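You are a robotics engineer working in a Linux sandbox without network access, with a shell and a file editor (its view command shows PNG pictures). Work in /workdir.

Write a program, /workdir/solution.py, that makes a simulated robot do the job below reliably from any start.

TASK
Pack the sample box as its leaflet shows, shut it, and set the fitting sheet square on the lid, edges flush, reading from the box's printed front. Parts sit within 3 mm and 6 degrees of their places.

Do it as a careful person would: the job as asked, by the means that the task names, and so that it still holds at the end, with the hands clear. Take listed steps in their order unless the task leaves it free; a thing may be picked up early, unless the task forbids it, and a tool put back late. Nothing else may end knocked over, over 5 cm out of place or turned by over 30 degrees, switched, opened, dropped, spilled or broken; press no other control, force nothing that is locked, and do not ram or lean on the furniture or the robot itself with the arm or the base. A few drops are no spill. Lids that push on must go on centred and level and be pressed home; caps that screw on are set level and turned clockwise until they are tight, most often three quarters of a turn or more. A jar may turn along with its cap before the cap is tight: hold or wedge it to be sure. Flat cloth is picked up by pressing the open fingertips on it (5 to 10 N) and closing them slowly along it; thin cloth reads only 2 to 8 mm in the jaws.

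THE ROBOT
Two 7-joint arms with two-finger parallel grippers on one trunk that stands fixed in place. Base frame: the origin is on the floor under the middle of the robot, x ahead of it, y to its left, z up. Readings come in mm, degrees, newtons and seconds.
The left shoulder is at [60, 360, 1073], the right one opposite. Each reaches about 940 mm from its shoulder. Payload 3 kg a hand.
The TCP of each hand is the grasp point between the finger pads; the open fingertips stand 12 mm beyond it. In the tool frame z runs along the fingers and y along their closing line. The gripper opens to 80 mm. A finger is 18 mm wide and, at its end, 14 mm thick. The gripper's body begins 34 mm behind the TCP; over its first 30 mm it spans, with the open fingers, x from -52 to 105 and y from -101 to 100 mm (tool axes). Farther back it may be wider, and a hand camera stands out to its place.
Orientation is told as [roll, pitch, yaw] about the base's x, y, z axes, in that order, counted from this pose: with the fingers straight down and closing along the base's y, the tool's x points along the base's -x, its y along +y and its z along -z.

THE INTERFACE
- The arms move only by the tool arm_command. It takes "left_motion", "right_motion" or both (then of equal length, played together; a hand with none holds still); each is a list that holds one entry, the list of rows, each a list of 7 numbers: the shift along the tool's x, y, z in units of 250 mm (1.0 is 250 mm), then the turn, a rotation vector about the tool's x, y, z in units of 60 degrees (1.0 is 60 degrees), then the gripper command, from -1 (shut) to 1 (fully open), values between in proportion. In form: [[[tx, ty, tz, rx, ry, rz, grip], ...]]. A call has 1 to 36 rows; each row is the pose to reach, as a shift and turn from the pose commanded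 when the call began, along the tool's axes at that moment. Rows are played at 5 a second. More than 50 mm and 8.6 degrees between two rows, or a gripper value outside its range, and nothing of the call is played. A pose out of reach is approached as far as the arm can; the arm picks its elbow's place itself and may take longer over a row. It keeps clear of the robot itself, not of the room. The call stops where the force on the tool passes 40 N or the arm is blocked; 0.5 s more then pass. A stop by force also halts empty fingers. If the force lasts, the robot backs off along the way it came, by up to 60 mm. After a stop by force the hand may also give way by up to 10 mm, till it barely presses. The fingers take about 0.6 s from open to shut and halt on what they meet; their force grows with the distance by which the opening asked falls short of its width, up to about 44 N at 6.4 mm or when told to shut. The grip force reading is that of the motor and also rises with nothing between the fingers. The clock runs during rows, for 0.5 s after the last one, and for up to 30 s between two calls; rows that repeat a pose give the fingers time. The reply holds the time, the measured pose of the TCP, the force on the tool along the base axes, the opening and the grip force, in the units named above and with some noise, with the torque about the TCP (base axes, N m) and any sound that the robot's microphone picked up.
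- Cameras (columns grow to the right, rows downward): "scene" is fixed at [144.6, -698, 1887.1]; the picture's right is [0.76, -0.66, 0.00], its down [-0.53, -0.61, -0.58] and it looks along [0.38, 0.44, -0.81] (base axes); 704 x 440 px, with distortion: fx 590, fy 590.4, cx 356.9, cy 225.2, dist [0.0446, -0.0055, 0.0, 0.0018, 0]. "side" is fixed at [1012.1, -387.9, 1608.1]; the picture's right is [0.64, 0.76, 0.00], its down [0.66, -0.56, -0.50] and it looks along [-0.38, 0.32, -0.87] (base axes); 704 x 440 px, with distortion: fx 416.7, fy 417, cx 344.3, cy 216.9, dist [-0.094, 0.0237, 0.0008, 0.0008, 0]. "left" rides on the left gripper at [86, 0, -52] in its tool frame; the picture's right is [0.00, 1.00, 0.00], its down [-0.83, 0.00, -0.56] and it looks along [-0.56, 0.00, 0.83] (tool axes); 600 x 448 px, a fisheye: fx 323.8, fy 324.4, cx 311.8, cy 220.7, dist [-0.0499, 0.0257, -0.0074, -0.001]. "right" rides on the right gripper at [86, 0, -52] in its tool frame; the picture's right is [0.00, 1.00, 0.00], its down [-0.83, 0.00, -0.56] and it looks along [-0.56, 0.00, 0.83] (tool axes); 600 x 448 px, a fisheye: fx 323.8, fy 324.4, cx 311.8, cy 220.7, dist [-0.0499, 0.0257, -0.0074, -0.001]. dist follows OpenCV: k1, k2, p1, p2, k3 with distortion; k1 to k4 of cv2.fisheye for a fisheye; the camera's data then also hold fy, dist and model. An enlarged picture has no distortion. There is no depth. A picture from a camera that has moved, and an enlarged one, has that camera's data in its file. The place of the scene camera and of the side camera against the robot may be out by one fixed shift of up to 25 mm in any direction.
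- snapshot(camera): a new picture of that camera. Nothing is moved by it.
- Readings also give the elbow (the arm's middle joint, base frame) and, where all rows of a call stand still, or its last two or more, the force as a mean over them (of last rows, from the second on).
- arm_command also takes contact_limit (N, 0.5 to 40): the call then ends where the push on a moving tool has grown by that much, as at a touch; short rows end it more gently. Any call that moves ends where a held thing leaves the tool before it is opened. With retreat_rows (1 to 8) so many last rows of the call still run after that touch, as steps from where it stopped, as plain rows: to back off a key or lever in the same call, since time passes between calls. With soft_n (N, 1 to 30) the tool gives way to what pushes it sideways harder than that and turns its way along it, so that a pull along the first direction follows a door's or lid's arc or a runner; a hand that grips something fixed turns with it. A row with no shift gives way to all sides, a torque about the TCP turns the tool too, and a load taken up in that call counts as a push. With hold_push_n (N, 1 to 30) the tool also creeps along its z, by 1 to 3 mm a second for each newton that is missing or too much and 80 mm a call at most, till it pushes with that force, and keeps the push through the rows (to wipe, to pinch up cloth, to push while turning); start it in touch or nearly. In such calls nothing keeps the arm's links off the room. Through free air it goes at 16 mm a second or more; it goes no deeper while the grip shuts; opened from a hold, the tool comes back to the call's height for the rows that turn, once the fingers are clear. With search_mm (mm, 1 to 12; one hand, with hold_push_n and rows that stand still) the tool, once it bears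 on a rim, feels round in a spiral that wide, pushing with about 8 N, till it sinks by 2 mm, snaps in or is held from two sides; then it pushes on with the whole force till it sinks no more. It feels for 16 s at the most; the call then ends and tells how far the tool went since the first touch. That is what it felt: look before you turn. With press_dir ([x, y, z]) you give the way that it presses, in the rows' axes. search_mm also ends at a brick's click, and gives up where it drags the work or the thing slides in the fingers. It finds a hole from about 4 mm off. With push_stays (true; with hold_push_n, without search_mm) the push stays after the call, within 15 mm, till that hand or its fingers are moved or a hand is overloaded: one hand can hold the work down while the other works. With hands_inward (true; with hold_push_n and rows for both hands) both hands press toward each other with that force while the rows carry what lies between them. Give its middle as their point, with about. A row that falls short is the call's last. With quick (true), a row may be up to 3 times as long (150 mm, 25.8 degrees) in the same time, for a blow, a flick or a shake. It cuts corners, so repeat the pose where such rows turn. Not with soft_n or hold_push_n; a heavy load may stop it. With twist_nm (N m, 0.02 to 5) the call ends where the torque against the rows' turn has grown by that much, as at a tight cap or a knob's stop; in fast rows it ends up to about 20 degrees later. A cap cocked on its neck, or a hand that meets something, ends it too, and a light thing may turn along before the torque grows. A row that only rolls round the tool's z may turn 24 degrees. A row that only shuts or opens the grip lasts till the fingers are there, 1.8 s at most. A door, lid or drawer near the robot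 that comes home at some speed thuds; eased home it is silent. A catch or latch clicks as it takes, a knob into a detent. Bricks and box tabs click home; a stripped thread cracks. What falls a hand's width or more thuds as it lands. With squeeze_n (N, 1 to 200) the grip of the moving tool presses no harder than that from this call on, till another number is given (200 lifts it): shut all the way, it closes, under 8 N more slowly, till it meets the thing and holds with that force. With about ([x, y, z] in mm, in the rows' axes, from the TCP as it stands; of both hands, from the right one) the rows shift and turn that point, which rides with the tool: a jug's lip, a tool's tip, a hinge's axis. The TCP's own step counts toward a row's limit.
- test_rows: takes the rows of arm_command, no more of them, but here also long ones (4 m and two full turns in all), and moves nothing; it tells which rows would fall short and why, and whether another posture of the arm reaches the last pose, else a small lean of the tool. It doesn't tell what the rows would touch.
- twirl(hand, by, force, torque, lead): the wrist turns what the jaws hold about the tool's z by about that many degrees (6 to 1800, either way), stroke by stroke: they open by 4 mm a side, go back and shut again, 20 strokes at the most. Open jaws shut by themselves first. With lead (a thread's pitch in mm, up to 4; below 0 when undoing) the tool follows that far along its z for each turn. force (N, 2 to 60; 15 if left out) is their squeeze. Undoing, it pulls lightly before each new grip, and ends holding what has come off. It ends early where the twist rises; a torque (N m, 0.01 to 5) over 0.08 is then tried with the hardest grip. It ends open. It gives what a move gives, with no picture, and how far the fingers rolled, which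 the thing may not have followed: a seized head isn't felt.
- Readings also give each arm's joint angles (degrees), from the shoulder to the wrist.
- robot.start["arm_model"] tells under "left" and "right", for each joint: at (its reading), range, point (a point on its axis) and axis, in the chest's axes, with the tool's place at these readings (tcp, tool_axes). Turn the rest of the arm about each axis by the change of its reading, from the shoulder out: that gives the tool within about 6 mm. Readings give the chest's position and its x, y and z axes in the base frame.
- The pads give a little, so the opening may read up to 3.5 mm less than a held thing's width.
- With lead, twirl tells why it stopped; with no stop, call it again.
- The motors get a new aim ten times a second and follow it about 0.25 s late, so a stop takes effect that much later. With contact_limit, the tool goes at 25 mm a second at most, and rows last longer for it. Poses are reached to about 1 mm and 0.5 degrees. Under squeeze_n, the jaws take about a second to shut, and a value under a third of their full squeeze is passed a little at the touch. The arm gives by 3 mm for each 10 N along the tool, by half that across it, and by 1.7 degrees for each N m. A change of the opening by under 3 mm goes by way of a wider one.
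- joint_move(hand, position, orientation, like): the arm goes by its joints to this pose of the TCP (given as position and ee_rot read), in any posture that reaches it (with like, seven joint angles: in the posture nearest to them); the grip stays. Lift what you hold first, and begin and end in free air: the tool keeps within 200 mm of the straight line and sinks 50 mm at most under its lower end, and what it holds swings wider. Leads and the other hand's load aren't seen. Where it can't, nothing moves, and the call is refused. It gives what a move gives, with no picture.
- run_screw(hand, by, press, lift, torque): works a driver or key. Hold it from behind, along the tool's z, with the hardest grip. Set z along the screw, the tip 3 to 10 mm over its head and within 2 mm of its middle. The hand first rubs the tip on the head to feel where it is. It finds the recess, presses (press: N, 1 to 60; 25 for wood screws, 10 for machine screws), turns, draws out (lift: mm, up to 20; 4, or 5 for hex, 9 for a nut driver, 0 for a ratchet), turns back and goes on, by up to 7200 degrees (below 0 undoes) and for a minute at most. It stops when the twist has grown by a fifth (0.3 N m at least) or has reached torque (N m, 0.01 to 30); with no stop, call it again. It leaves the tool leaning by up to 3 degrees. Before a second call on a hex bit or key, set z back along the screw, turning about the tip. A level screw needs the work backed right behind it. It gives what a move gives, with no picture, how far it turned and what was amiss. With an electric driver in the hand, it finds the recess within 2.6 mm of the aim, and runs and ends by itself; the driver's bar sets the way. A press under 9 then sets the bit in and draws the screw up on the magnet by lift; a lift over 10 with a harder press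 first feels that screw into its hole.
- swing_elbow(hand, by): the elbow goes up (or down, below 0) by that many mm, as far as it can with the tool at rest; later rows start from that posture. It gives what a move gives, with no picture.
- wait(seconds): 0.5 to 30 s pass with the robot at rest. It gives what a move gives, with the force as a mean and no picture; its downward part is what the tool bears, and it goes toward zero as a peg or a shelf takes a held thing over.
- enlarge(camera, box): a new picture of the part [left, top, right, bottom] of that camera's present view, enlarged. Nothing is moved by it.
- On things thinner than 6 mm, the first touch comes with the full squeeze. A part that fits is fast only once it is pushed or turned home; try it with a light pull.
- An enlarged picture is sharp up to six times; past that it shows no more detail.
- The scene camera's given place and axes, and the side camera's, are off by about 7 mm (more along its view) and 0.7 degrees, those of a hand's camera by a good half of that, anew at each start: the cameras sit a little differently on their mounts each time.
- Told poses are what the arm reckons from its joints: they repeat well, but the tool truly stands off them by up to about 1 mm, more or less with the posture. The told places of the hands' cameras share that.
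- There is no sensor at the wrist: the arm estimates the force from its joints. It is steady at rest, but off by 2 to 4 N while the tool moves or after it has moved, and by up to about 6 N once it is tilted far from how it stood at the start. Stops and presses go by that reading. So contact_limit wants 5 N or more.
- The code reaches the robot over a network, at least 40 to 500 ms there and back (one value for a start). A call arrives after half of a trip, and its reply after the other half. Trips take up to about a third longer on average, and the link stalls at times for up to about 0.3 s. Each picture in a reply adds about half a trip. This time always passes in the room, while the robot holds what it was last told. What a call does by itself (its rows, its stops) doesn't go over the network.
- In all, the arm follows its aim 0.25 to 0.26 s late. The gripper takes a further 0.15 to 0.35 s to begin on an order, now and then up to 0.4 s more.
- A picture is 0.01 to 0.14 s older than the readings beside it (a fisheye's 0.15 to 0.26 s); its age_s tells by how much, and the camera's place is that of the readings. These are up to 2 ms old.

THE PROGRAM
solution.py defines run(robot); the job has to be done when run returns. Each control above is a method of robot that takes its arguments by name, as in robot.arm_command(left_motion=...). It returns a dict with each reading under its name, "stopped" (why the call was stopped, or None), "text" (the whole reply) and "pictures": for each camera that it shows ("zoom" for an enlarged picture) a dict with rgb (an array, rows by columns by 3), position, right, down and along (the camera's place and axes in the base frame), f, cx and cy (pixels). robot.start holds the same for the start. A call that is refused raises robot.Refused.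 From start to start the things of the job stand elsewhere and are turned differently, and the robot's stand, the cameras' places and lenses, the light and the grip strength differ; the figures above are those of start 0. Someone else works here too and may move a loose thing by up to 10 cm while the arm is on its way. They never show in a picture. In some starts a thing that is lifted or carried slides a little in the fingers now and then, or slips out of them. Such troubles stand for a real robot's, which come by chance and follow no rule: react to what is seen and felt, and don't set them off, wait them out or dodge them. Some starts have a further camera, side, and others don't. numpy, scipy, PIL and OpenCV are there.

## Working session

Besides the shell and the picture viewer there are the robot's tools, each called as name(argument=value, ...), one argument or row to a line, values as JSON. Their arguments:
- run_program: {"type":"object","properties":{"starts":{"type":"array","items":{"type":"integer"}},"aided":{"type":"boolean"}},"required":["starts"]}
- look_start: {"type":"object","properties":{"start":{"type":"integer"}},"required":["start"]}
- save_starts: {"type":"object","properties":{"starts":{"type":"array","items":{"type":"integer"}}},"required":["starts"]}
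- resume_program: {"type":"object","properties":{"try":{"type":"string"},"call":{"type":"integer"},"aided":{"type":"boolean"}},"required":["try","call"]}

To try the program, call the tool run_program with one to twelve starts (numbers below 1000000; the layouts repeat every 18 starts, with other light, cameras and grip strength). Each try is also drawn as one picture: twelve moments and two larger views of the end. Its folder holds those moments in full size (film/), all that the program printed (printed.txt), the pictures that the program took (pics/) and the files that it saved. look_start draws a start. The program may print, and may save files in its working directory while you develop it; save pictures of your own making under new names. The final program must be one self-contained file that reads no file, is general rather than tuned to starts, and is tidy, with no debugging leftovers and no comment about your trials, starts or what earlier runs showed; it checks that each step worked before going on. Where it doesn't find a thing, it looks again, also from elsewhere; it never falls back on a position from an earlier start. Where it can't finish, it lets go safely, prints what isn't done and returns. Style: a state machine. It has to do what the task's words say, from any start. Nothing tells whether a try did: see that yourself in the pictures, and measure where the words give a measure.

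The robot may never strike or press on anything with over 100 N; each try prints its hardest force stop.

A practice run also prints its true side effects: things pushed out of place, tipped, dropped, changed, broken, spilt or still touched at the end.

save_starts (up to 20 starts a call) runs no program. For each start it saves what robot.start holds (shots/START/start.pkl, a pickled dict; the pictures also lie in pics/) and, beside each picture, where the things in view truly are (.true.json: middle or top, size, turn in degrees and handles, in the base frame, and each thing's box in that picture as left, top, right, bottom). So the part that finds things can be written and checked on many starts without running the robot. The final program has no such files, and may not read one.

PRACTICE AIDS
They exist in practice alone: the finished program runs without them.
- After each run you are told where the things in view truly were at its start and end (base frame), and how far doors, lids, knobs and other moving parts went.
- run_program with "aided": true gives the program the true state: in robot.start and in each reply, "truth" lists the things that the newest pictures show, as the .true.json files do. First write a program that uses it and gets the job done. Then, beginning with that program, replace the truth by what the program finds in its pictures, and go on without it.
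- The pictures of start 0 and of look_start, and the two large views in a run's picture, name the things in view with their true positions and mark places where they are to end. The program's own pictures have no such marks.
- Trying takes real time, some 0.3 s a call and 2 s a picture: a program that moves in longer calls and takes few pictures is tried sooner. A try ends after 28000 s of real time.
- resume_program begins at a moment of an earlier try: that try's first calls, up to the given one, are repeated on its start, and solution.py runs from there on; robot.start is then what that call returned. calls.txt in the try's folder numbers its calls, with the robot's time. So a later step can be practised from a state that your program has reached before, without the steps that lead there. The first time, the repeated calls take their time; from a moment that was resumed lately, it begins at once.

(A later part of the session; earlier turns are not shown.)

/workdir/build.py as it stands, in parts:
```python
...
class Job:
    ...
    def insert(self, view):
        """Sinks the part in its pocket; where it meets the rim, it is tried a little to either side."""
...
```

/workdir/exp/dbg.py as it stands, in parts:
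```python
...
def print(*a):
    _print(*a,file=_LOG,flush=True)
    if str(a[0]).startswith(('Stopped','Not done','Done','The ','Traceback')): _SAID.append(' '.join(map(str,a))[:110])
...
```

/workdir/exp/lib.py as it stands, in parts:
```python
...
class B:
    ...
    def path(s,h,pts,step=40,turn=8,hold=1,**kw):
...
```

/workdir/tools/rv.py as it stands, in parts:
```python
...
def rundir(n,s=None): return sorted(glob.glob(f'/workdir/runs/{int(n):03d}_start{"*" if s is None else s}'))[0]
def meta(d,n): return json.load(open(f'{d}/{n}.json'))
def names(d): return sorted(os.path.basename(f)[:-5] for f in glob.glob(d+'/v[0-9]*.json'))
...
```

run_program(
  starts=[18,19,20,21,4,23,24,25,26,9,30,31],
  aided=true,
)

```text
start 18: the program ran to its end; ended at 236 s after 112 calls; force stops 0; side effects: none; picture: runs/038_start18/film.png
truly, at the start (base frame, mm): white sample box middle [624.0, -48.0, 759.0], turned -92.0 degrees; sample rail middle [833.0, -325.0, 740.0], turned 9.0 degrees; large show block middle [724.0, -248.0, 743.0], turned -82.0 degrees; medium show block middle [773.0, -163.0, 741.0], turned -173.0 degrees; small show block middle [485.0, -372.0, 740.0], turned 119.0 degrees; yellow grease pot middle [659.0, -205.0, 744.0], turned -100.0 degrees; white cap pot middle [721.0, -343.0, 743.0], turned -163.0 degrees; orange seal pack middle [568.0, -279.0, 742.0], turned -103.0 degrees; fitting sheet middle [582.0, 154.0, 765.0], turned 1.0 degrees; blue camera head middle [572.0, -438.0, 779.0], turned -90.0 degrees; sample box lid middle [770.0, -53.0, 827.0], turned to 150.0 degrees (shut 0.0, open 150.0); green magnet head middle [634.0, -438.0, 781.0], turned -90.0 degrees; sheet rest middle [582.0, 154.0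, 747.0], turned -83.0 degrees; red probe head middle [696.0, -438.0, 775.0], turned -90.0 degrees; tool block middle [665.0, -438.0, 763.0], turned -90.0 degrees; dock post middle [645.0, -528.0, 775.0], turned -94.0 degrees
truly, at the end (base frame, mm): white sample box middle [622.0, -52.0, 759.0], turned -93.0 degrees; sample rail middle [833.0, -325.0, 740.0], turned 9.0 degrees; large show block middle [724.0, -248.0, 743.0], turned -82.0 degrees; medium show block middle [773.0, -163.0, 741.0], turned -173.0 degrees; small show block middle [485.0, -372.0, 740.0], turned 119.0 degrees; yellow grease pot middle [659.0, -205.0, 744.0], turned -100.0 degrees; white cap pot middle [721.0, -343.0, 743.0], turned -163.0 degrees; orange seal pack middle [568.0, -279.0, 742.0], turned -103.0 degrees; fitting sheet middle [623.0, -53.0, 791.0], turned -93.0 degrees; blue camera head middle [572.0, -438.0, 779.0], turned -90.0 degrees; green magnet head middle [634.0, -438.0, 781.0], turned -90.0 degrees; red probe head middle [696.0, -438.0, 775.0], turned -90.0 degrees; dock post middle [645.0, -528.0, 775.0], turned -94.0 degrees; tool block middle [665.0, -438.0, 763.0], turned -90.0 degrees
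truly, parts that move: sample box lid turns from 0 (shut) to 150 (open) degrees: 150 at the start, -0 to 150 on the way, -0 at the end
Not done: pack the rail, pack the small block, pack the medium block, pack the large block, pack the white pot

start 19: the program ran to its end; ended at 209 s after 102 calls; force stops 0; side effects: none; picture: runs/038_start19/film.png
truly, at the start (base frame, mm): white sample box middle [684.0, 89.0, 759.0], turned -100.0 degrees; sample rail middle [829.0, -166.0, 740.0], turned 175.0 degrees; large show block middle [767.0, -83.0, 743.0], turned 97.0 degrees; medium show block middle [537.0, -218.0, 741.0], turned -39.0 degrees; small show block middle [673.0, -137.0, 740.0], turned 61.0 degrees; yellow grease pot middle [536.0, -56.0, 744.0], turned 30.0 degrees; white cap pot middle [843.0, -217.0, 743.0], turned 149.0 degrees; orange seal pack middle [620.0, -106.0, 742.0], turned -91.0 degrees; fitting sheet middle [708.0, 332.0, 765.0], turned 11.0 degrees; blue camera head middle [622.0, -288.0, 779.0], turned -90.0 degrees; green magnet head middle [684.0, -288.0, 781.0], turned -90.0 degrees; red probe head middle [746.0, -288.0, 775.0], turned -90.0 degrees; tool block middle [715.0, -288.0, 763.0], turned -90.0 degrees; sheet rest middle [708.0, 332.0, 747.0], turned -73.0 degrees; dock post middle [695.0, -378.0, 775.0], turned -94.0 degrees; yellow nozzle head middle [808.0, -288.0, 776.0], turned -90.0 degrees
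truly, at the end (base frame, mm): white sample box middle [682.0, 84.0, 759.0], turned -101.0 degrees; sample rail middle [829.0, -166.0, 740.0], turned 175.0 degrees; large show block middle [767.0, -83.0, 743.0], turned 97.0 degrees; medium show block middle [537.0, -218.0, 741.0], turned -39.0 degrees; small show block middle [673.0, -137.0, 740.0], turned 61.0 degrees; yellow grease pot middle [536.0, -56.0, 744.0], turned 30.0 degrees; white cap pot middle [843.0, -217.0, 743.0], turned 149.0 degrees; orange seal pack middle [620.0, -106.0, 742.0], turned -91.0 degrees; fitting sheet middle [683.0, 84.0, 791.0], turned -101.0 degrees; blue camera head middle [622.0, -288.0, 779.0], turned -90.0 degrees; green magnet head middle [684.0, -288.0, 781.0], turned -90.0 degrees; dock post middle [695.0, -378.0, 775.0], turned -94.0 degrees; dock beam middle [610.0, -598.0, 747.0], turned -90.0 degrees
truly, parts that move: sample box lid turns from 0 (shut) to 150 (open) degrees: 150 at the start, -0 to 150 on the way, -0 at the end
Not done: pack the rail, pack the small block, pack the medium block, pack the large block, pack the white pot

start 20: the program ran to its end; ended at 228 s after 112 calls; force stops 0; side effects: none; picture: runs/038_start20/film.png
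truly, at the start (base frame, mm): white sample box middle [643.0, -9.0, 759.0], turned -98.0 degrees; sample rail middle [800.0, -215.0, 740.0], turned -48.0 degrees; large show block middle [669.0, -236.0, 743.0], turned -90.0 degrees; medium show block middle [574.0, -249.0, 741.0], turned 75.0 degrees; small show block middle [673.0, -314.0, 740.0], turned -111.0 degrees; yellow grease pot middle [486.0, 22.0, 744.0], turned 130.0 degrees; white cap pot middle [467.0, -138.0, 743.0], turned -177.0 degrees; orange seal pack middle [563.0, -176.0, 742.0], turned -110.0 degrees; fitting sheet middle [708.0, 239.0, 765.0], turned -26.0 degrees; green magnet head middle [634.0, -388.0, 781.0], turned -90.0 degrees; blue camera head middle [572.0, -388.0, 779.0], turned -90.0 degrees; red probe head middle [696.0, -388.0, 775.0], turned -90.0 degrees; tool block middle [665.0, -388.0, 763.0], turned -90.0 degrees; yellow nozzle head middle [758.0, -388.0, 776.0], turned -90.0 degrees; dock post middle [645.0, -478.0, 775.0], turned -94.0 degrees; dock post middle [745.0, -478.0, 775.0], turned -85.0 degrees
truly, at the end (base frame, mm): white sample box middle [641.0, -13.0, 759.0], turned -99.0 degrees; sample rail middle [800.0, -215.0, 740.0], turned -48.0 degrees; large show block middle [669.0, -236.0, 743.0], turned -90.0 degrees; medium show block middle [574.0, -249.0, 741.0], turned 75.0 degrees; small show block middle [673.0, -314.0, 740.0], turned -111.0 degrees; yellow grease pot middle [486.0, 22.0, 744.0], turned 130.0 degrees; white cap pot middle [467.0, -138.0, 743.0], turned -177.0 degrees; orange seal pack middle [563.0, -176.0, 742.0], turned -110.0 degrees; fitting sheet middle [642.0, -13.0, 791.0], turned -98.0 degrees; blue camera head middle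 [572.0, -388.0, 779.0], turned -90.0 degrees; green magnet head middle [634.0, -388.0, 781.0], turned -90.0 degrees; dock post middle [645.0, -478.0, 775.0], turned -94.0 degrees; red probe head middle [696.0, -388.0, 775.0], turned -90.0 degrees; tool block middle [665.0, -388.0, 763.0], turned -90.0 degrees
truly, parts that move: sample box lid turns from 0 (shut) to 150 (open) degrees: 150 at the start, -0 to 150 on the way, -0 at the end
Not done: pack the rail, pack the small block, pack the medium block, pack the large block, pack the white pot

start 21: the program ran to its end; ended at 188 s after 92 calls; force stops 0; side effects: none; picture: runs/038_start21/film.png
truly, at the start (base frame, mm): white sample box middle [579.0, -33.0, 759.0], turned -92.0 degrees; sample rail middle [772.0, -231.0, 740.0], turned -19.0 degrees; large show block middle [655.0, -207.0, 743.0], turned -68.0 degrees; medium show block middle [628.0, -340.0, 741.0], turned 100.0 degrees; small show block middle [767.0, 10.0, 740.0], turned 89.0 degrees; yellow grease pot middle [482.0, -233.0, 744.0], turned -100.0 degrees; white cap pot middle [507.0, -377.0, 743.0], turned 55.0 degrees; orange seal pack middle [557.0, -210.0, 742.0], turned -161.0 degrees; fitting sheet middle [750.0, 175.0, 765.0], turned -3.0 degrees; blue camera head middle [572.0, -438.0, 779.0], turned -90.0 degrees; green magnet head middle [634.0, -438.0, 781.0], turned -90.0 degrees; red probe head middle [696.0, -438.0, 775.0], turned -90.0 degrees; tool block middle [665.0, -438.0, 763.0], turned -90.0 degrees; sample box lid middle [725.0, -38.0, 827.0], turned to 150.0 degrees (shut 0.0, open 150.0); dock post middle [645.0, -528.0, 775.0], turned -94.0 degrees; yellow nozzle head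 middle [758.0, -438.0, 776.0], turned -90.0 degrees
truly, at the end (base frame, mm): white sample box middle [577.0, -39.0, 759.0], turned -93.0 degrees; sample rail middle [772.0, -231.0, 740.0], turned -19.0 degrees; large show block middle [655.0, -207.0, 743.0], turned -68.0 degrees; medium show block middle [628.0, -340.0, 741.0], turned 100.0 degrees; small show block middle [767.0, 10.0, 740.0], turned 89.0 degrees; yellow grease pot middle [482.0, -233.0, 744.0], turned -100.0 degrees; white cap pot middle [507.0, -377.0, 743.0], turned 55.0 degrees; orange seal pack middle [557.0, -210.0, 742.0], turned -161.0 degrees; fitting sheet middle [577.0, -39.0, 791.0], turned -93.0 degrees; blue camera head middle [572.0, -438.0, 779.0], turned -90.0 degrees; green magnet head middle [634.0, -438.0, 781.0], turned -90.0 degrees; red probe head middle [696.0, -438.0, 775.0], turned -90.0 degrees; dock post middle [645.0, -528.0, 775.0], turned -94.0 degrees; tool block middle [665.0, -438.0, 763.0], turned -90.0 degrees
truly, parts that move: sample box lid turns from 0 (shut) to 150 (open) degrees: 150 at the start, -0 to 150 on the way, -0 at the end
Not done: pack the rail, pack the small block, pack the medium block, pack the large block, pack the white pot

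start 4: the program ran to its end; ended at 185 s after 92 calls; force stops 0; side effects: none; picture: runs/038_start4/film.png
truly, at the start (base frame, mm): white sample box middle [585.0, -50.0, 759.0], turned -93.0 degrees; sample rail middle [812.0, -141.0, 740.0], turned -111.0 degrees; large show block middle [708.0, -214.0, 743.0], turned -62.0 degrees; medium show block middle [492.0, -217.0, 741.0], turned 134.0 degrees; small show block middle [809.0, -305.0, 740.0], turned -28.0 degrees; yellow grease pot middle [652.0, -363.0, 744.0], turned 39.0 degrees; white cap pot middle [657.0, -304.0, 743.0], turned -178.0 degrees; orange seal pack middle [563.0, -263.0, 742.0], turned -98.0 degrees; fitting sheet middle [660.0, 163.0, 765.0], turned 5.0 degrees; sheet rest middle [660.0, 163.0, 747.0], turned -79.0 degrees; sample box lid middle [731.0, -56.0, 827.0], turned to 150.0 degrees (shut 0.0, open 150.0); blue camera head middle [572.0, -438.0, 779.0], turned -90.0 degrees; green magnet head middle [634.0, -438.0, 781.0], turned -90.0 degrees; red probe head middle [696.0, -438.0, 775.0], turned -90.0 degrees; tool block middle [665.0, -438.0, 763.0], turned -90.0 degrees; yellow nozzle head middle [758.0, -438.0, 776.0], turned -90.0 degrees
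truly, at the end (base frame, mm): white sample box middle [583.0, -54.0, 759.0], turned -94.0 degrees; sample rail middle [812.0, -141.0, 740.0], turned -111.0 degrees; large show block middle [708.0, -214.0, 743.0], turned -62.0 degrees; medium show block middle [492.0, -217.0, 741.0], turned 134.0 degrees; small show block middle [809.0, -305.0, 740.0], turned -28.0 degrees; yellow grease pot middle [652.0, -363.0, 744.0], turned 39.0 degrees; white cap pot middle [657.0, -304.0, 743.0], turned -178.0 degrees; orange seal pack middle [563.0, -263.0, 742.0], turned -98.0 degrees; fitting sheet middle [584.0, -54.0, 791.0], turned -94.0 degrees; blue camera head middle [572.0, -438.0, 779.0], turned -90.0 degrees; green magnet head middle [634.0, -438.0, 781.0], turned -90.0 degrees; red probe head middle [696.0, -438.0, 775.0], turned -90.0 degrees; dock post middle [645.0, -528.0, 775.0], turned -94.0 degrees; tool block middle [665.0, -438.0, 763.0], turned -90.0 degrees
truly, parts that move: sample box lid turns from 0 (shut) to 150 (open) degrees: 150 at the start, -0 to 150 on the way, -0 at the end
Not done: pack the rail, pack the small block, pack the medium block, pack the large block, pack the white pot

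start 23: the program ran to its end; ended at 230 s after 102 calls; force stops 0; side effects: none; picture: runs/038_start23/film.png
truly, at the start (base frame, mm): white sample box middle [594.0, -115.0, 759.0], turned -87.0 degrees; sample rail middle [746.0, -264.0, 740.0], turned -101.0 degrees; large show block middle [523.0, -403.0, 743.0], turned 91.0 degrees; medium show block middle [656.0, -305.0, 741.0], turned -19.0 degrees; small show block middle [835.0, -162.0, 740.0], turned -90.0 degrees; yellow grease pot middle [839.0, -401.0, 744.0], turned 160.0 degrees; white cap pot middle [513.0, -329.0, 743.0], turned 43.0 degrees; orange seal pack middle [586.0, -296.0, 742.0], turned -74.0 degrees; fitting sheet middle [617.0, 108.0, 765.0], turned -5.0 degrees; sheet rest middle [617.0, 108.0, 747.0], turned -89.0 degrees; blue camera head middle [572.0, -488.0, 779.0], turned -90.0 degrees; sample box lid middle [740.0, -108.0, 827.0], turned to 150.0 degrees (shut 0.0, open 150.0); green magnet head middle [634.0, -488.0, 781.0], turned -90.0 degrees; red probe head middle [696.0, -488.0, 775.0], turned -90.0 degrees; tool block middle [665.0, -488.0, 763.0], turned -90.0 degrees; dock post middle [645.0, -578.0, 775.0], turned -94.0 degrees
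truly, at the end (base frame, mm): white sample box middle [594.0, -119.0, 759.0], turned -89.0 degrees; sample rail middle [746.0, -264.0, 740.0], turned -101.0 degrees; large show block middle [523.0, -403.0, 743.0], turned 91.0 degrees; medium show block middle [656.0, -305.0, 741.0], turned -19.0 degrees; small show block middle [835.0, -162.0, 740.0], turned -90.0 degrees; yellow grease pot middle [839.0, -401.0, 744.0], turned 160.0 degrees; white cap pot middle [513.0, -329.0, 743.0], turned 43.0 degrees; orange seal pack middle [586.0, -296.0, 742.0], turned -74.0 degrees; fitting sheet middle [594.0, -120.0, 791.0], turned -89.0 degrees; blue camera head middle [572.0, -488.0, 779.0], turned -90.0 degrees; green magnet head middle [634.0, -488.0, 781.0], turned -90.0 degrees; red probe head middle [696.0, -488.0, 775.0], turned -90.0 degrees; tool block middle [665.0, -488.0, 763.0], turned -90.0 degrees; green block pack middle [585.0, 586.0, 748.0], turned -4.0 degrees; dock post middle [645.0, -578.0, 775.0], turned -94.0 degrees
truly, parts that move: sample box lid turns from 0 (shut) to 150 (open) degrees: 150 at the start, -0 to 150 on the way, -0 at the end
Not done: pack the rail, pack the small block, pack the medium block, pack the large block, pack the white pot

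start 24: the program ran to its end; ended at 239 s after 112 calls; force stops 0; side effects: none; picture: runs/038_start24/film.png
truly, at the start (base frame, mm): white sample box middle [621.0, -54.0, 759.0], turned -91.0 degrees; sample rail middle [830.0, -331.0, 740.0], turned -44.0 degrees; large show block middle [637.0, -219.0, 743.0], turned 55.0 degrees; medium show block middle [777.0, -99.0, 741.0], turned -148.0 degrees; small show block middle [680.0, -318.0, 740.0], turned -113.0 degrees; yellow grease pot middle [484.0, -215.0, 744.0], turned 28.0 degrees; white cap pot middle [487.0, -339.0, 743.0], turned 72.0 degrees; orange seal pack middle [484.0, -138.0, 742.0], turned -115.0 degrees; fitting sheet middle [600.0, 154.0, 765.0], turned 1.0 degrees; blue camera head middle [572.0, -438.0, 779.0], turned -90.0 degrees; green magnet head middle [634.0, -438.0, 781.0], turned -90.0 degrees; sheet rest middle [600.0, 154.0, 747.0], turned -83.0 degrees; red probe head middle [696.0, -438.0, 775.0], turned -90.0 degrees; tool block middle [665.0, -438.0, 763.0], turned -90.0 degrees; dock post middle [645.0, -528.0, 775.0], turned -94.0 degrees; yellow nozzle head middle [758.0, -438.0, 776.0], turned -90.0 degrees
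truly, at the end (base frame, mm): white sample box middle [619.0, -59.0, 759.0], turned -92.0 degrees; sample rail middle [830.0, -331.0, 740.0], turned -44.0 degrees; large show block middle [637.0, -219.0, 743.0], turned 55.0 degrees; medium show block middle [777.0, -99.0, 741.0], turned -148.0 degrees; small show block middle [680.0, -318.0, 740.0], turned -113.0 degrees; yellow grease pot middle [484.0, -215.0, 744.0], turned 28.0 degrees; white cap pot middle [487.0, -339.0, 743.0], turned 72.0 degrees; orange seal pack middle [484.0, -138.0, 742.0], turned -115.0 degrees; fitting sheet middle [619.0, -61.0, 791.0], turned -92.0 degrees; blue camera head middle [572.0, -438.0, 779.0], turned -90.0 degrees; green magnet head middle [634.0, -438.0, 781.0], turned -90.0 degrees; red probe head middle [696.0, -438.0, 775.0], turned -90.0 degrees; dock post middle [645.0, -528.0, 775.0], turned -94.0 degrees; tool block middle [665.0, -438.0, 763.0], turned -90.0 degrees
truly, parts that move: sample box lid turns from 0 (shut) to 150 (open) degrees: 150 at the start, -0 to 150 on the way, -0 at the end
Not done: pack the rail, pack the small block, pack the medium block, pack the large block, pack the white pot

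start 25: the program ran to its end; ended at 260 s after 122 calls; force stops 0; side effects: none; picture: runs/038_start25/film.png
truly, at the start (base frame, mm): white sample box middle [576.0, -79.0, 759.0], turned -88.0 degrees; sample rail middle [842.0, -341.0, 740.0], turned -137.0 degrees; large show block middle [758.0, -136.0, 743.0], turned 132.0 degrees; medium show block middle [497.0, -338.0, 741.0], turned 147.0 degrees; small show block middle [730.0, -273.0, 740.0], turned -91.0 degrees; yellow grease pot middle [647.0, -291.0, 744.0], turned 23.0 degrees; white cap pot middle [570.0, -375.0, 743.0], turned 40.0 degrees; orange seal pack middle [524.0, -247.0, 742.0], turned 21.0 degrees; fitting sheet middle [726.0, 159.0, 765.0], turned -6.0 degrees; sheet rest middle [726.0, 159.0, 747.0], turned -90.0 degrees; sample box lid middle [722.0, -73.0, 827.0], turned to 150.0 degrees (shut 0.0, open 150.0); blue camera head middle [572.0, -438.0, 779.0], turned -90.0 degrees; green magnet head middle [634.0, -438.0, 781.0], turned -90.0 degrees; red probe head middle [696.0, -438.0, 775.0], turned -90.0 degrees; tool block middle [665.0, -438.0, 763.0], turned -90.0 degrees; dock post middle [645.0, -528.0, 775.0], turned -94.0 degrees
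truly, at the end (base frame, mm): white sample box middle [577.0, -88.0, 759.0], turned -90.0 degrees; sample rail middle [842.0, -341.0, 740.0], turned -137.0 degrees; large show block middle [758.0, -136.0, 743.0], turned 132.0 degrees; medium show block middle [497.0, -338.0, 741.0], turned 147.0 degrees; small show block middle [730.0, -273.0, 740.0], turned -91.0 degrees; yellow grease pot middle [647.0, -291.0, 744.0], turned 23.0 degrees; white cap pot middle [570.0, -375.0, 743.0], turned 40.0 degrees; orange seal pack middle [524.0, -247.0, 742.0], turned 21.0 degrees; fitting sheet middle [577.0, -89.0, 791.0], turned -89.0 degrees; blue camera head middle [572.0, -438.0, 779.0], turned -90.0 degrees; green magnet head middle [634.0, -438.0, 781.0], turned -90.0 degrees; red probe head middle [696.0, -438.0, 775.0], turned -90.0 degrees; dock post middle [645.0, -528.0, 775.0], turned -94.0 degrees; tool block middle [665.0, -438.0, 763.0], turned -90.0 degrees
truly, parts that move: sample box lid turns from 0 (shut) to 150 (open) degrees: 150 at the start, -0 to 150 on the way, -0 at the end
Not done: pack the rail, pack the small block, pack the medium block, pack the large block, pack the white pot

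start 26: the program ran to its end; ended at 194 s after 102 calls; force stops 0; side effects: none; picture: runs/038_start26/film.png
truly, at the start (base frame, mm): white sample box middle [621.0, -32.0, 759.0], turned -83.0 degrees; sample rail middle [794.0, -274.0, 740.0], turned 100.0 degrees; large show block middle [716.0, -212.0, 743.0], turned -67.0 degrees; medium show block middle [510.0, -344.0, 741.0], turned 4.0 degrees; small show block middle [621.0, -208.0, 740.0], turned 87.0 degrees; yellow grease pot middle [496.0, -194.0, 744.0], turned -152.0 degrees; white cap pot middle [637.0, -328.0, 743.0], turned 80.0 degrees; orange seal pack middle [569.0, -259.0, 742.0], turned 96.0 degrees; fitting sheet middle [659.0, 192.0, 765.0], turned 5.0 degrees; blue camera head middle [572.0, -438.0, 779.0], turned -90.0 degrees; green magnet head middle [634.0, -438.0, 781.0], turned -90.0 degrees; red probe head middle [696.0, -438.0, 775.0], turned -90.0 degrees; tool block middle [665.0, -438.0, 763.0], turned -90.0 degrees; yellow nozzle head middle [758.0, -438.0, 776.0], turned -90.0 degrees; dock post middle [645.0, -528.0, 775.0], turned -94.0 degrees; sheet rest middle [659.0, 192.0, 747.0], turned -79.0 degrees
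truly, at the end (base frame, mm): white sample box middle [620.0, -38.0, 759.0], turned -84.0 degrees; sample rail middle [794.0, -274.0, 740.0], turned 100.0 degrees; large show block middle [716.0, -212.0, 743.0], turned -67.0 degrees; medium show block middle [510.0, -344.0, 741.0], turned 4.0 degrees; small show block middle [621.0, -208.0, 740.0], turned 87.0 degrees; yellow grease pot middle [496.0, -194.0, 744.0], turned -152.0 degrees; white cap pot middle [637.0, -328.0, 743.0], turned 80.0 degrees; orange seal pack middle [569.0, -259.0, 742.0], turned 96.0 degrees; fitting sheet middle [621.0, -40.0, 791.0], turned -84.0 degrees; blue camera head middle [572.0, -438.0, 779.0], turned -90.0 degrees; green magnet head middle [634.0, -438.0, 781.0], turned -90.0 degrees; red probe head middle [696.0, -438.0, 775.0], turned -90.0 degrees; dock post middle [645.0, -528.0, 775.0], turned -94.0 degrees; tool block middle [665.0, -438.0, 763.0], turned -90.0 degrees
truly, parts that move: sample box lid turns from 0 (shut) to 150 (open) degrees: 150 at the start, -0 to 150 on the way, -0 at the end
Not done: pack the rail, pack the small block, pack the medium block, pack the large block, pack the white pot

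start 9: the program ran to its end; ended at 217 s after 112 calls; force stops 0; side effects: none; picture: runs/038_start9/film.png
truly, at the start (base frame, mm): white sample box middle [566.0, 49.0, 759.0], turned -98.0 degrees; sample rail middle [793.0, -226.0, 740.0], turned 123.0 degrees; large show block middle [582.0, -233.0, 743.0], turned -129.0 degrees; medium show block middle [498.0, -234.0, 741.0], turned -157.0 degrees; small show block middle [770.0, -46.0, 740.0], turned -33.0 degrees; yellow grease pot middle [685.0, -278.0, 744.0], turned 114.0 degrees; white cap pot middle [487.0, -102.0, 743.0], turned 99.0 degrees; orange seal pack middle [643.0, -114.0, 742.0], turned -64.0 degrees; fitting sheet middle [680.0, 290.0, 765.0], turned 17.0 degrees; green magnet head middle [634.0, -338.0, 781.0], turned -90.0 degrees; red probe head middle [696.0, -338.0, 775.0], turned -90.0 degrees; blue camera head middle [572.0, -338.0, 779.0], turned -90.0 degrees; sheet rest middle [680.0, 290.0, 747.0], turned -67.0 degrees; sample box lid middle [710.0, 29.0, 827.0], turned to 150.0 degrees (shut 0.0, open 150.0); yellow nozzle head middle [758.0, -338.0, 776.0], turned -90.0 degrees; tool block middle [665.0, -338.0, 763.0], turned -90.0 degrees
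truly, at the end (base frame, mm): white sample box middle [563.0, 44.0, 759.0], turned -99.0 degrees; sample rail middle [793.0, -226.0, 740.0], turned 123.0 degrees; large show block middle [582.0, -233.0, 743.0], turned -129.0 degrees; medium show block middle [498.0, -234.0, 741.0], turned -157.0 degrees; small show block middle [770.0, -46.0, 740.0], turned -33.0 degrees; yellow grease pot middle [685.0, -278.0, 744.0], turned 114.0 degrees; white cap pot middle [487.0, -102.0, 743.0], turned 99.0 degrees; orange seal pack middle [643.0, -114.0, 742.0], turned -64.0 degrees; fitting sheet middle [562.0, 43.0, 791.0], turned -99.0 degrees; blue camera head middle [572.0, -338.0, 779.0], turned -90.0 degrees; green magnet head middle [634.0, -338.0, 781.0], turned -90.0 degrees; dock post middle [645.0, -428.0, 775.0], turned -94.0 degrees; red probe head middle [696.0, -338.0, 775.0], turned -90.0 degrees; tool block middle [665.0, -338.0, 763.0], turned -90.0 degrees
truly, parts that move: sample box lid turns from 0 (shut) to 150 (open) degrees: 150 at the start, -0 to 150 on the way, -0 at the end
Not done: pack the rail, pack the small block, pack the medium block, pack the large block, pack the white pot

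start 30: the program ran to its end; ended at 209 s after 102 calls; force stops 0; side effects: none; picture: runs/038_start30/film.png
truly, at the start (base frame, mm): white sample box middle [631.0, 101.0, 759.0], turned -91.0 degrees; sample rail middle [791.0, -196.0, 740.0], turned 8.0 degrees; large show block middle [474.0, -37.0, 743.0], turned -151.0 degrees; medium show block middle [656.0, -186.0, 741.0], turned 20.0 degrees; small show block middle [471.0, -143.0, 740.0], turned 117.0 degrees; yellow grease pot middle [643.0, -86.0, 744.0], turned -89.0 degrees; white cap pot middle [512.0, 44.0, 743.0], turned 7.0 degrees; orange seal pack middle [569.0, -101.0, 742.0], turned 142.0 degrees; fitting sheet middle [707.0, 348.0, 765.0], turned 8.0 degrees; green magnet head middle [634.0, -288.0, 781.0], turned -90.0 degrees; blue camera head middle [572.0, -288.0, 779.0], turned -90.0 degrees; red probe head middle [696.0, -288.0, 775.0], turned -90.0 degrees; tool block middle [665.0, -288.0, 763.0], turned -90.0 degrees; yellow nozzle head middle [758.0, -288.0, 776.0], turned -90.0 degrees; sheet rest middle [707.0, 348.0, 747.0], turned -76.0 degrees; sample box lid middle [777.0, 97.0, 827.0], turned to 150.0 degrees (shut 0.0, open 150.0)
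truly, at the end (base frame, mm): white sample box middle [711.0, 74.0, 759.0], turned -93.0 degrees; sample rail middle [791.0, -196.0, 740.0], turned 8.0 degrees; large show block middle [474.0, -37.0, 743.0], turned -151.0 degrees; medium show block middle [656.0, -186.0, 741.0], turned 20.0 degrees; small show block middle [471.0, -143.0, 740.0], turned 117.0 degrees; yellow grease pot middle [643.0, -86.0, 744.0], turned -89.0 degrees; white cap pot middle [512.0, 44.0, 743.0], turned 7.0 degrees; orange seal pack middle [569.0, -101.0, 742.0], turned 142.0 degrees; fitting sheet middle [712.0, 74.0, 791.0], turned -92.0 degrees; blue camera head middle [572.0, -288.0, 779.0], turned -90.0 degrees; green magnet head middle [634.0, -288.0, 781.0], turned -90.0 degrees; dock post middle [645.0, -378.0, 775.0], turned -94.0 degrees; red probe head middle [696.0, -288.0, 775.0], turned -90.0 degrees; dock beam middle [560.0, -598.0, 747.0], turned -90.0 degrees; tool block middle [665.0, -288.0, 763.0], turned -90.0 degrees; beam rest middle [560.0, -598.0, 736.0], turned -90.0 degrees
truly, parts that move: sample box lid turns from 0 (shut) to 150 (open) degrees: 150 at the start, -0 to 150 on the way, -0 at the end
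Not done: pack the rail, pack the small block, pack the medium block, pack the large block, pack the white pot

start 31: the program ran to its end; ended at 202 s after 102 calls; force stops 0; side effects: none; picture: runs/038_start31/film.png
truly, at the start (base frame, mm): white sample box middle [607.0, 49.0, 759.0], turned -90.0 degrees; sample rail middle [881.0, -265.0, 740.0], turned 42.0 degrees; large show block middle [484.0, -164.0, 743.0], turned 172.0 degrees; medium show block middle [587.0, -228.0, 741.0], turned 165.0 degrees; small show block middle [608.0, -138.0, 740.0], turned -72.0 degrees; yellow grease pot middle [755.0, -26.0, 744.0], turned -23.0 degrees; white cap pot middle [775.0, -193.0, 743.0], turned -119.0 degrees; orange seal pack middle [488.0, -4.0, 742.0], turned -60.0 degrees; fitting sheet middle [705.0, 288.0, 765.0], turned 10.0 degrees; sample box lid middle [753.0, 49.0, 827.0], turned to 150.0 degrees (shut 0.0, open 150.0); blue camera head middle [572.0, -338.0, 779.0], turned -90.0 degrees; green magnet head middle [634.0, -338.0, 781.0], turned -90.0 degrees; sheet rest middle [705.0, 288.0, 747.0], turned -74.0 degrees; red probe head middle [696.0, -338.0, 775.0], turned -90.0 degrees; tool block middle [665.0, -338.0, 763.0], turned -90.0 degrees; dock post middle [645.0, -428.0, 775.0], turned -94.0 degrees
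truly, at the end (base frame, mm): white sample box middle [606.0, 43.0, 759.0], turned -92.0 degrees; sample rail middle [881.0, -265.0, 740.0], turned 42.0 degrees; large show block middle [484.0, -164.0, 743.0], turned 172.0 degrees; medium show block middle [587.0, -228.0, 741.0], turned 165.0 degrees; small show block middle [608.0, -138.0, 740.0], turned -72.0 degrees; yellow grease pot middle [755.0, -26.0, 744.0], turned -23.0 degrees; white cap pot middle [775.0, -193.0, 743.0], turned -119.0 degrees; orange seal pack middle [488.0, -4.0, 742.0], turned -60.0 degrees; fitting sheet middle [606.0, 42.0, 791.0], turned -92.0 degrees; blue camera head middle [572.0, -338.0, 779.0], turned -90.0 degrees; green magnet head middle [634.0, -338.0, 781.0], turned -90.0 degrees; dock post middle [645.0, -428.0, 775.0], turned -94.0 degrees; red probe head middle [696.0, -338.0, 775.0], turned -90.0 degrees; tool block middle [665.0, -338.0, 763.0], turned -90.0 degrees
truly, parts that move: sample box lid turns from 0 (shut) to 150 (open) degrees: 150 at the start, -0 to 150 on the way, -0 at the end
Not done: pack the rail, pack the small block, pack the medium block, pack the large block, pack the white pot
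```

```bash
cd /workdir; for s in 18 19 20 21 4 23 24 25 26 9 30 31; do echo "== $s"; grep -v "no box\|find \|fixtures\|grip\| J \|posture\|survey\|Not done\|heard\| lid \|STOP in row . (left hand): the force on the tool changed\|STOP in row .. (left hand): the force on the tool changed" runs/038_start$s/log.txt | grep -v "short left \[[0-9]\.[0-9 ]* 0\.[0-9 ]*\]" | sed 's/t=[0-9]* //; s/  */ /g; s/^ v[0-9]* sheet//' | cut -c1-130 | tr '\n' '|' | sed 's/.*scoop_sheet//' | cut -c1-700; echo; done
```

```text
== 18
 | [-203.95 -50.61 -26. ] [ 0. 0. 94.01]|#61 lay_sheet |#74 locate_sheet | [-0.24 0.6 0.3 ] [ 0. 0. 179.57]|#78 square_sheet | [-0.52 0.49 0.47] [ 0. 0. -0.39]|#87 square_sheet | [-0.09 0.82 0.3 ] [ 0. 0. -0.33]|#97 square_sheet | [-0.05 0.78 0.28] [ 0. 0. -0.26]|#107 square_sheet | [0.34 0.78 0.3 ] [ 0. 0. -0.13]|calls 112 time 235.6 cpu 21|

== 19
 | [-246.96 -24.14 -25.76] [ 0. 0. 112.53]|#61 lay_sheet |#74 locate_sheet | None| None| None| None| [-4.43 0.59 0.13] [ -0. -0. -179.77]|#78 square_sheet | [-4.73 0.6 0.08] [0. 0. 0.19]|#87 square_sheet | [-0.83 -0.21 0.12] [0. 0. 0.32]|#97 square_sheet | [-0.4 0.35 -0.05] [0. 0. 0.12]|calls 102 time 208.9 cpu 21|

== 20
 | [-258.21 28.12 -25.25] [ 0. 0. 73.1]|#61 lay_sheet |#74 locate_sheet | [-3.13 2.82 0.57] [ -0. -0. -179.49]|#78 square_sheet | [-3.11 2.38 0.34] [0. 0. 0.54]|#87 square_sheet | [-1.1 1. 0.29] [0. 0. 0.22]|#97 square_sheet | [-0.89 1.06 0.46] [0. 0. 0.23]|#107 square_sheet | [-0.26 0.58 0.48] [0. 0. 0.3]|calls 112 time 227.5 cpu 22|

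== 21
 | [-223.2 162.58 -25.6 ] [ 0. 0. 90.15]|#61 lay_sheet |#74 locate_sheet | [-0.43 0.07 0.37] [ -0. -0. -179.73]|#78 square_sheet | [-1.37 -0.41 1.01] [0. 0. 0.13]|#87 square_sheet | [-0.38 0.29 0.71] [0. 0. 0.05]|calls 92 time 188.0 cpu 21|

== 4
 | [-220.85 63.94 -25.38] [ 0. 0. 98.5]|#61 lay_sheet |#74 locate_sheet | [-3.32 1.07 0.31] [ -0. -0. -179.93]|#78 square_sheet | [-4.29 1.11 0.19] [0. 0. 0.08]|#87 square_sheet | [-0.35 0.87 0.17] [0. 0. 0.05]|calls 92 time 185.3 cpu 21|

== 23
 | [-226.5 27.25 -25.56] [ 0. 0. 83.24]|#61 lay_sheet |#74 locate_sheet | [3.55 0.62 0.28] [ -0. -0. -179.8]|#78 square_sheet | [2.63 0.21 0.83] [0. 0. 0.12]|#87 square_sheet | [ 1.18 -0.06 0.37] [0. 0. 0.24]|#97 square_sheet | [0.61 0.21 0.3 ] [0. 0. 0.11]|calls 102 time 230.1 cpu 22|

== 24
 | [-212.73 -25.31 -25.53] [ 0. 0. 92.41]|#61 lay_sheet |#74 locate_sheet | [ 2.36 -0.96 0.41] [ -0. -0. -179.65]|#78 square_sheet | [ 1.69 -0.84 0.36] [0. 0. 0.36]|#87 square_sheet | [ 1.25 -0.63 0.01] [0. 0. 0.21]|#97 square_sheet | [ 0.82 -0.35 0.12] [0. 0. 0.17]|#107 square_sheet | [ 0.67 -0.07 0.36] [0. 0. 0.2]|calls 112 time 238.8 cpu 22|

== 25
 | [-242.68 153.98 -25.67] [ 0. 0. 83.25]|#61 lay_sheet |#74 locate_sheet | [ 1.03 -0.01 0.31] [ -0. -0. -178.81]|#78 square_sheet | [ 0.97 -0.13 0.2 ] [0. 0. 1.23]|#87 square_sheet | [-0.76 -0.75 -0.58] [0. 0. 0.52]|#97 square_sheet | [-0.84 -0.54 0.03] [0. 0. 0.49]|#107 square_sheet | [0.14 0.43 0.03] [0. 0. 0.45]|#117 square_sheet | [-0.06 0.23 -0.03] [0. 0. 0.42]|calls 122 time 259.8 cpu 21|

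== 26
 | [-225.02 62.88 -25.52] [ 0. 0. 88.88]|#61 lay_sheet |#74 locate_sheet | [1.76 0.73 0.55] [ 0. 0. 179.74]|#78 square_sheet | [1.05 0.73 0.71] [ 0. 0. -0.19]|#87 square_sheet | [0.87 0.7 0.18] [ 0. 0. -0.26]|#97 square_sheet | [0.69 0.54 0.2 ] [ 0. 0. -0.13]|calls 102 time 193.9 cpu 21|

== 9
 | [-261.1 78.31 -25.16] [ 0. 0. 116.24]|#61 lay_sheet |#74 locate_sheet | [1.63 0.22 0.64] [ -0. -0. -179.75]|#78 square_sheet | [ 1.43 -0.38 0.5 ] [0. 0. 0.3]|#87 square_sheet | [ 1.38 0.14 -0.08] [0. 0. 0.2]|#97 square_sheet | [0.95 0.4 0.25] [0. 0. 0.24]|#107 square_sheet | [ 0.25 -0.54 0.18] [0. 0. 0.33]|calls 112 time 216.7 cpu 22|

== 30
 | [-274.33 -16.52 -26.22] [ 0. 0. 100.8]|#61 lay_sheet |#74 locate_sheet | None| None| None| None| [-4.72 0.31 0.01] [ -0. -0. -179.17]|#78 square_sheet | [-5.06 -0.11 -0.07] [0. 0. 0.92]|#87 square_sheet | [-0.94 -0.19 -0.15] [0. 0. 0.48]|#97 square_sheet | [-0.36 0.3 -0.23] [0. 0. 0.36]|calls 102 time 209.3 cpu 21|

== 31
 | [-247.33 97.65 -25.44] [ 0. 0. 101.39]|#61 lay_sheet |#74 locate_sheet | None| [ 1.07 -0.33 0.25] [ -0. -0. -178.15]|#78 square_sheet | [ 0.85 -0.84 0.35] [0. 0. 1.66]|#87 square_sheet | [-0.28 -1.63 -0.08] [0. 0. 0.64]|#97 square_sheet | [ 0.26 -0.39 0.07] [0. 0. 0.11]|calls 102 time 202.3 cpu 21|
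```

```bash
cd /workdir; python3 - <<'E'
import sys; sys.path.insert(0,'/workdir/tools')
from rv import *
for s in (25,21,26):
    d=rundir(38,s); last=None; out=[]
    for n in names(d):
        m=meta(d,n); b=[t for t in m['truth'] or [] if t['name']=='white sample box']
        if b:
            k=(tuple(b[0]['centre'][:2]),b[0]['yaw'])
            if k!=last: out.append(f'{n} {k}')
            last=k
    print(s,*out)
E
grep -n "^#" runs/038_start25/log.txt | tr '\n' ' '
```

```text
25 v003 ((576.0, -79.0), -88.0) v034 ((575.0, -84.0), -89.0) v040 ((575.0, -85.0), -89.0) v090 ((577.0, -88.0), -90.0)
21 v003 ((579.0, -33.0), -92.0) v034 ((577.0, -38.0), -93.0) v040 ((577.0, -39.0), -93.0)
26 v003 ((621.0, -32.0), -83.0) v034 ((619.0, -38.0), -84.0) v040 ((620.0, -38.0), -84.0)
1:#0 t=0 survey  12:#22 t=43 shut_lid  15:#34 t=90 press_lid  19:#40 t=102 locate_sheet  21:#44 t=108 scoop_sheet  26:#61 t=138 lay_sheet  38:#74 t=178 locate_sheet  41:#78 t=182 square_sheet  43:#87 t=201 square_sheet  45:#97 t=218 square_sheet  49:#107 t=234 square_sheet  53:#117 t=251 square_sheet  
```

```bash
cd /workdir; sh mk.sh dbg; grep -n "def cage" -A22 src/*.py | cut -d- -f3- ; grep -n "^LID_\|^BOX_\|^HINGE" src/20_things.py; sed -n 12,15p runs/038_start25/log.txt
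```

```text
src/50_plan.py:90:def cage(box, angle):
    """The left tool's pose with the lid's side edge between its fingers, and an opening that never pinches the lid."""
    lid = box @ lid_frame(angle)
    tool = turn_of(box) @ tool_pose((0, 0, 0), CAGE_YAW, CAGE_PITCH)
    tool = tool @ turn(z=-np.clip(np.degrees(np.arctan2(*lid[:3, 2] @ tool[:3, :2])), *CAGE_ROLLS))
    aslant = np.abs(lid[:3, 2] @ tool[:3, :3])
    opening = (aslant @ [FINGER_WIDTH, 0, CAGE_OVERLAP] + LID_THICKNESS) / aslant[1] + CAGE_PLAY
    point = carry(lid, (CAGE_RADIUS, (BOX_WIDTH - CAGE_OVERLAP) / 2, -LID_THICKNESS / 2))
    return shift(*point) @ tool @ shift(z=CAGE_OVERLAP / 2 - TIP), opening


src/50_plan.py:101:def cage_cuboids(box):
    """The left hand while it holds the lid ajar, with some room round it."""
    tool, opening = cage(box, LID_AJAR)
    wrist = [cuboid(tool, (-50, 50), (-50, 50), (-150, -100)), cuboid(tool, (-100, 100), (-100, 100), (-300, -150))]
    return [(pose, half + 8) for pose, half in finger_cuboids(tool, opening) + body_cuboids(tool) + wrist]


def closing_frames(part, pose):
    """The lines on which the jaws can close: an upright frame with y along it, the part's pose in that, and its span."""
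    if part.round:
        level = np.degrees(np.arctan2(pose[2, 1], pose[2, 0]))
        yaws = range(0, 180, 15) if abs(pose[2, 2]) > cos(8) else [level]
        lines = [(pose @ turn(z=yaw), 1) for yaw in yaws]
    else:
        lines = [(pose, axis) for axis in range(3) if part.size[axis] <= WIDEST_GRASP and abs(pose[2, axis]) < sin(40)]
    for (lying, axis), way in product(lines, (1, -1)):
        frame, across = shift(*place_of(pose)), way * lying[:3, axis]
        along = unit(np.cross(across, UP))
        frame[:3, :3] = np.transpose([along, across, np.cross(along, across)])
        yield frame, inverse(frame) @ lying @ turn(z=180 * (part.round and way < 0)), part.size[axis]


def stances(part, hold, span, spare=0.0):
4:BOX_DEPTH, BOX_WIDTH, BOX_HEIGHT, WALL = 152.0, 214.0, 58.0, 3.0
6:LID_THICKNESS, LID_LIP = 2.5, 20.0
7:LID_TOP = BOX_HEIGHT + LID_THICKNESS
8:LID_OPEN, LID_AJAR = 150.0, 22.0
#22 t=43 shut_lid 
  #30 heard click
   v034 lid 0.1 -0.0
#34 t=90 press_lid 
```

run_program(
  starts=[11,10],
  aided=true,
)

```text
start 11: the program ran to its end; ended at 603 s after 329 calls; force stops 0; side effects: none; picture: runs/039_start11/film.png
truly, at the start (base frame, mm): white sample box middle [680.0, -100.0, 759.0], turned -90.0 degrees; sample rail middle [887.0, -326.0, 740.0], turned 106.0 degrees; large show block middle [844.0, -188.0, 743.0], turned 173.0 degrees; medium show block middle [589.0, -347.0, 741.0], turned 142.0 degrees; small show block middle [637.0, -421.0, 740.0], turned -40.0 degrees; yellow grease pot middle [747.0, -336.0, 744.0], turned -125.0 degrees; white cap pot middle [602.0, -282.0, 743.0], turned -22.0 degrees; orange seal pack middle [697.0, -260.0, 742.0], turned -13.0 degrees; fitting sheet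 middle [750.0, 128.0, 765.0], turned -17.0 degrees; blue camera head middle [672.0, -488.0, 779.0], turned -90.0 degrees; sheet rest middle [750.0, 128.0, 747.0], turned -101.0 degrees; sample box lid middle [825.0, -100.0, 827.0], turned to 150.0 degrees (shut 0.0, open 150.0); green magnet head middle [734.0, -488.0, 781.0], turned -90.0 degrees
truly, at the end (base frame, mm): white sample box middle [682.0, -102.0, 759.0], turned -91.0 degrees; sample rail middle [727.0, -102.0, 764.0], turned 89.0 degrees; large show block middle [683.0, -44.0, 767.0], turned 90.0 degrees; medium show block middle [682.0, -115.0, 765.0], turned -91.0 degrees; small show block middle [682.0, -174.0, 764.0], turned 89.0 degrees; yellow grease pot middle [636.0, -39.0, 768.0], turned 9.0 degrees; white cap pot middle [634.0, -163.0, 767.0], turned 98.0 degrees; orange seal pack middle [634.0, -101.0, 766.0], turned 89.0 degrees; fitting sheet middle [683.0, -103.0, 791.0], turned -91.0 degrees; blue camera head middle [672.0, -488.0, 779.0], turned -90.0 degrees; green magnet head middle [734.0, -488.0, 781.0], turned -90.0 degrees
truly, parts that move: sample box lid turns from 0 (shut) to 150 (open) degrees: 150 at the start, -0 to 150 on the way, -0 at the end
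Done.

start 10: the program ran to its end; ended at 453 s after 266 calls; force stops 0; side effects: sb sheet is still touched; picture: runs/039_start10/film.png
truly, at the start (base frame, mm): white sample box middle [596.0, -53.0, 759.0], turned -79.0 degrees; sample rail middle [791.0, -312.0, 740.0], turned -91.0 degrees; large show block middle [691.0, -271.0, 743.0], turned -142.0 degrees; medium show block middle [866.0, -290.0, 741.0], turned -96.0 degrees; small show block middle [597.0, -349.0, 740.0], turned 125.0 degrees; yellow grease pot middle [477.0, -316.0, 744.0], turned -56.0 degrees; white cap pot middle [744.0, -357.0, 743.0], turned -140.0 degrees; orange seal pack middle [585.0, -265.0, 742.0], turned -101.0 degrees; fitting sheet middle [615.0, 190.0, 765.0], turned -17.0 degrees; blue camera head middle [572.0, -438.0, 779.0], turned -90.0 degrees; sample box lid middle [739.0, -25.0, 827.0], turned to 150.0 degrees (shut 0.0, open 150.0); sheet rest middle [615.0, 190.0, 747.0], turned -101.0 degrees; green magnet head middle [634.0, -438.0, 781.0], turned -90.0 degrees; red probe head middle [696.0, -438.0, 775.0], turned -90.0 degrees; tool block middle [665.0, -438.0, 763.0], turned -90.0 degrees; dock post middle [645.0, -528.0, 775.0], turned -94.0 degrees
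truly, at the end (base frame, mm): white sample box middle [601.0, -56.0, 759.0], turned -79.0 degrees; sample rail middle [646.0, -47.0, 764.0], turned 101.0 degrees; large show block middle [589.0, 1.0, 767.0], turned -79.0 degrees; medium show block middle [604.0, -68.0, 765.0], turned 101.0 degrees; small show block middle [615.0, -128.0, 764.0], turned -79.0 degrees; yellow grease pot middle [542.0, -5.0, 768.0], turned 79.0 degrees; white cap pot middle [566.0, -127.0, 767.0], turned 131.0 degrees; orange seal pack middle [553.0, -67.0, 766.0], turned 101.0 degrees; fitting sheet middle [424.0, 399.0, 997.0], turned -1.0 degrees; blue camera head middle [572.0, -438.0, 779.0], turned -90.0 degrees; green magnet head middle [634.0, -438.0, 781.0], turned -90.0 degrees; red probe head middle [696.0, -438.0, 775.0], turned -90.0 degrees; dock post middle [645.0, -528.0, 775.0], turned -94.0 degrees; tool block middle [665.0, -438.0, 763.0], turned -90.0 degrees
truly, parts that move: sample box lid turns from 0 (shut) to 150 (open) degrees: 150 at the start, -0 to 150 on the way, -0 at the end
Stopped: could not lay the sheet on the lid | Not done: set the sheet on the lid
```

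```bash
cd /workdir; grep -n "" runs/039_start10/log.txt | sed -n '/scoop_sheet/,$p' | cut -c1-230
```

```text
118:#219 t=352 scoop_sheet 
119:   posture left [35.4, -2.2, -19.1, 146.6, -129.4, 17.5, 52.0]
120:   v224 no box
121:   v224 sheet [-238.54   61.69  -26.31] [ 0.    0.   61.43]
122:   grip 0.0
123:#236 t=378 lay_sheet 
124:  #241 short left [8.46 0.63] joints [-53.9, 98.9, 70.9, 117.2, -163.5, 7.4, -37.2] F [-1.2, -1.6, -3.2] w 0.0
125:  #242 short left [22.05  1.02] joints [-53.8, 99.0, 70.4, 117.0, -163.7, 7.4, -37.4] F [-3.0, -2.6, -3.1] w 0.0
126:#242 t=398 lay_sheet 
127:  #247 short left [8.26 0.6 ] joints [-53.9, 98.6, 71.0, 117.5, -163.9, 8.0, -36.5] F [-1.3, -2.1, -2.3] w 0.0
128:  #248 short left [22.35  0.91] joints [-53.7, 99.0, 70.4, 116.8, -164.1, 7.0, -36.8] F [-0.3, -1.6, -1.6] w 0.0
129:#248 t=413 lay_sheet 
130:  #253 short left [8.39 0.97] joints [-53.7, 98.7, 70.8, 117.1, -162.8, 7.1, -37.8] F [-1.5, -2.0, -3.5] w 0.0
131:  #254 short left [23.01  1.28] joints [-53.6, 98.6, 70.4, 116.7, -162.9, 7.1, -38.0] F [-2.4, -1.8, -4.2] w 0.0
132:#254 t=428 lay_sheet 
133:  #260 short left [22.05  1.24] joints [-53.8, 98.4, 70.4, 117.0, -163.8, 7.3, -36.9] F [-1.3, -1.5, -3.1] w 0.0
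134:#260 t=443 lay_sheet 
135:Stopped: could not lay the sheet on the lid
136:  REFUSED joint_move it found no way there; nothing moved
137:  #261 short left [220.8   55.38] joints [-59.6, 98.1, 72.3, 124.8, -164.0, 16.1, -35.0] F [0.2, -0.5, -5.2] w 0.0
138:   posture left [-59.6, 98.1, 72.3, 124.8, -164.0, 16.1, -35.0]
139:  #262 short left [160.46  54.48] joints [-60.5, 98.6, 72.3, 125.7, -164.6, 17.1, -34.7] F [-1.7, -2.8, -1.9] w 0.0
140:  #263 short left [165.4   53.45] joints [-61.3, 98.2, 72.2, 126.6, -164.3, 18.3, -34.3] F [-0.5, -0.6, -2.7] w 0.0
141:Not done: set the sheet on the lid
142:calls 265 time 452.5 cpu 35
```

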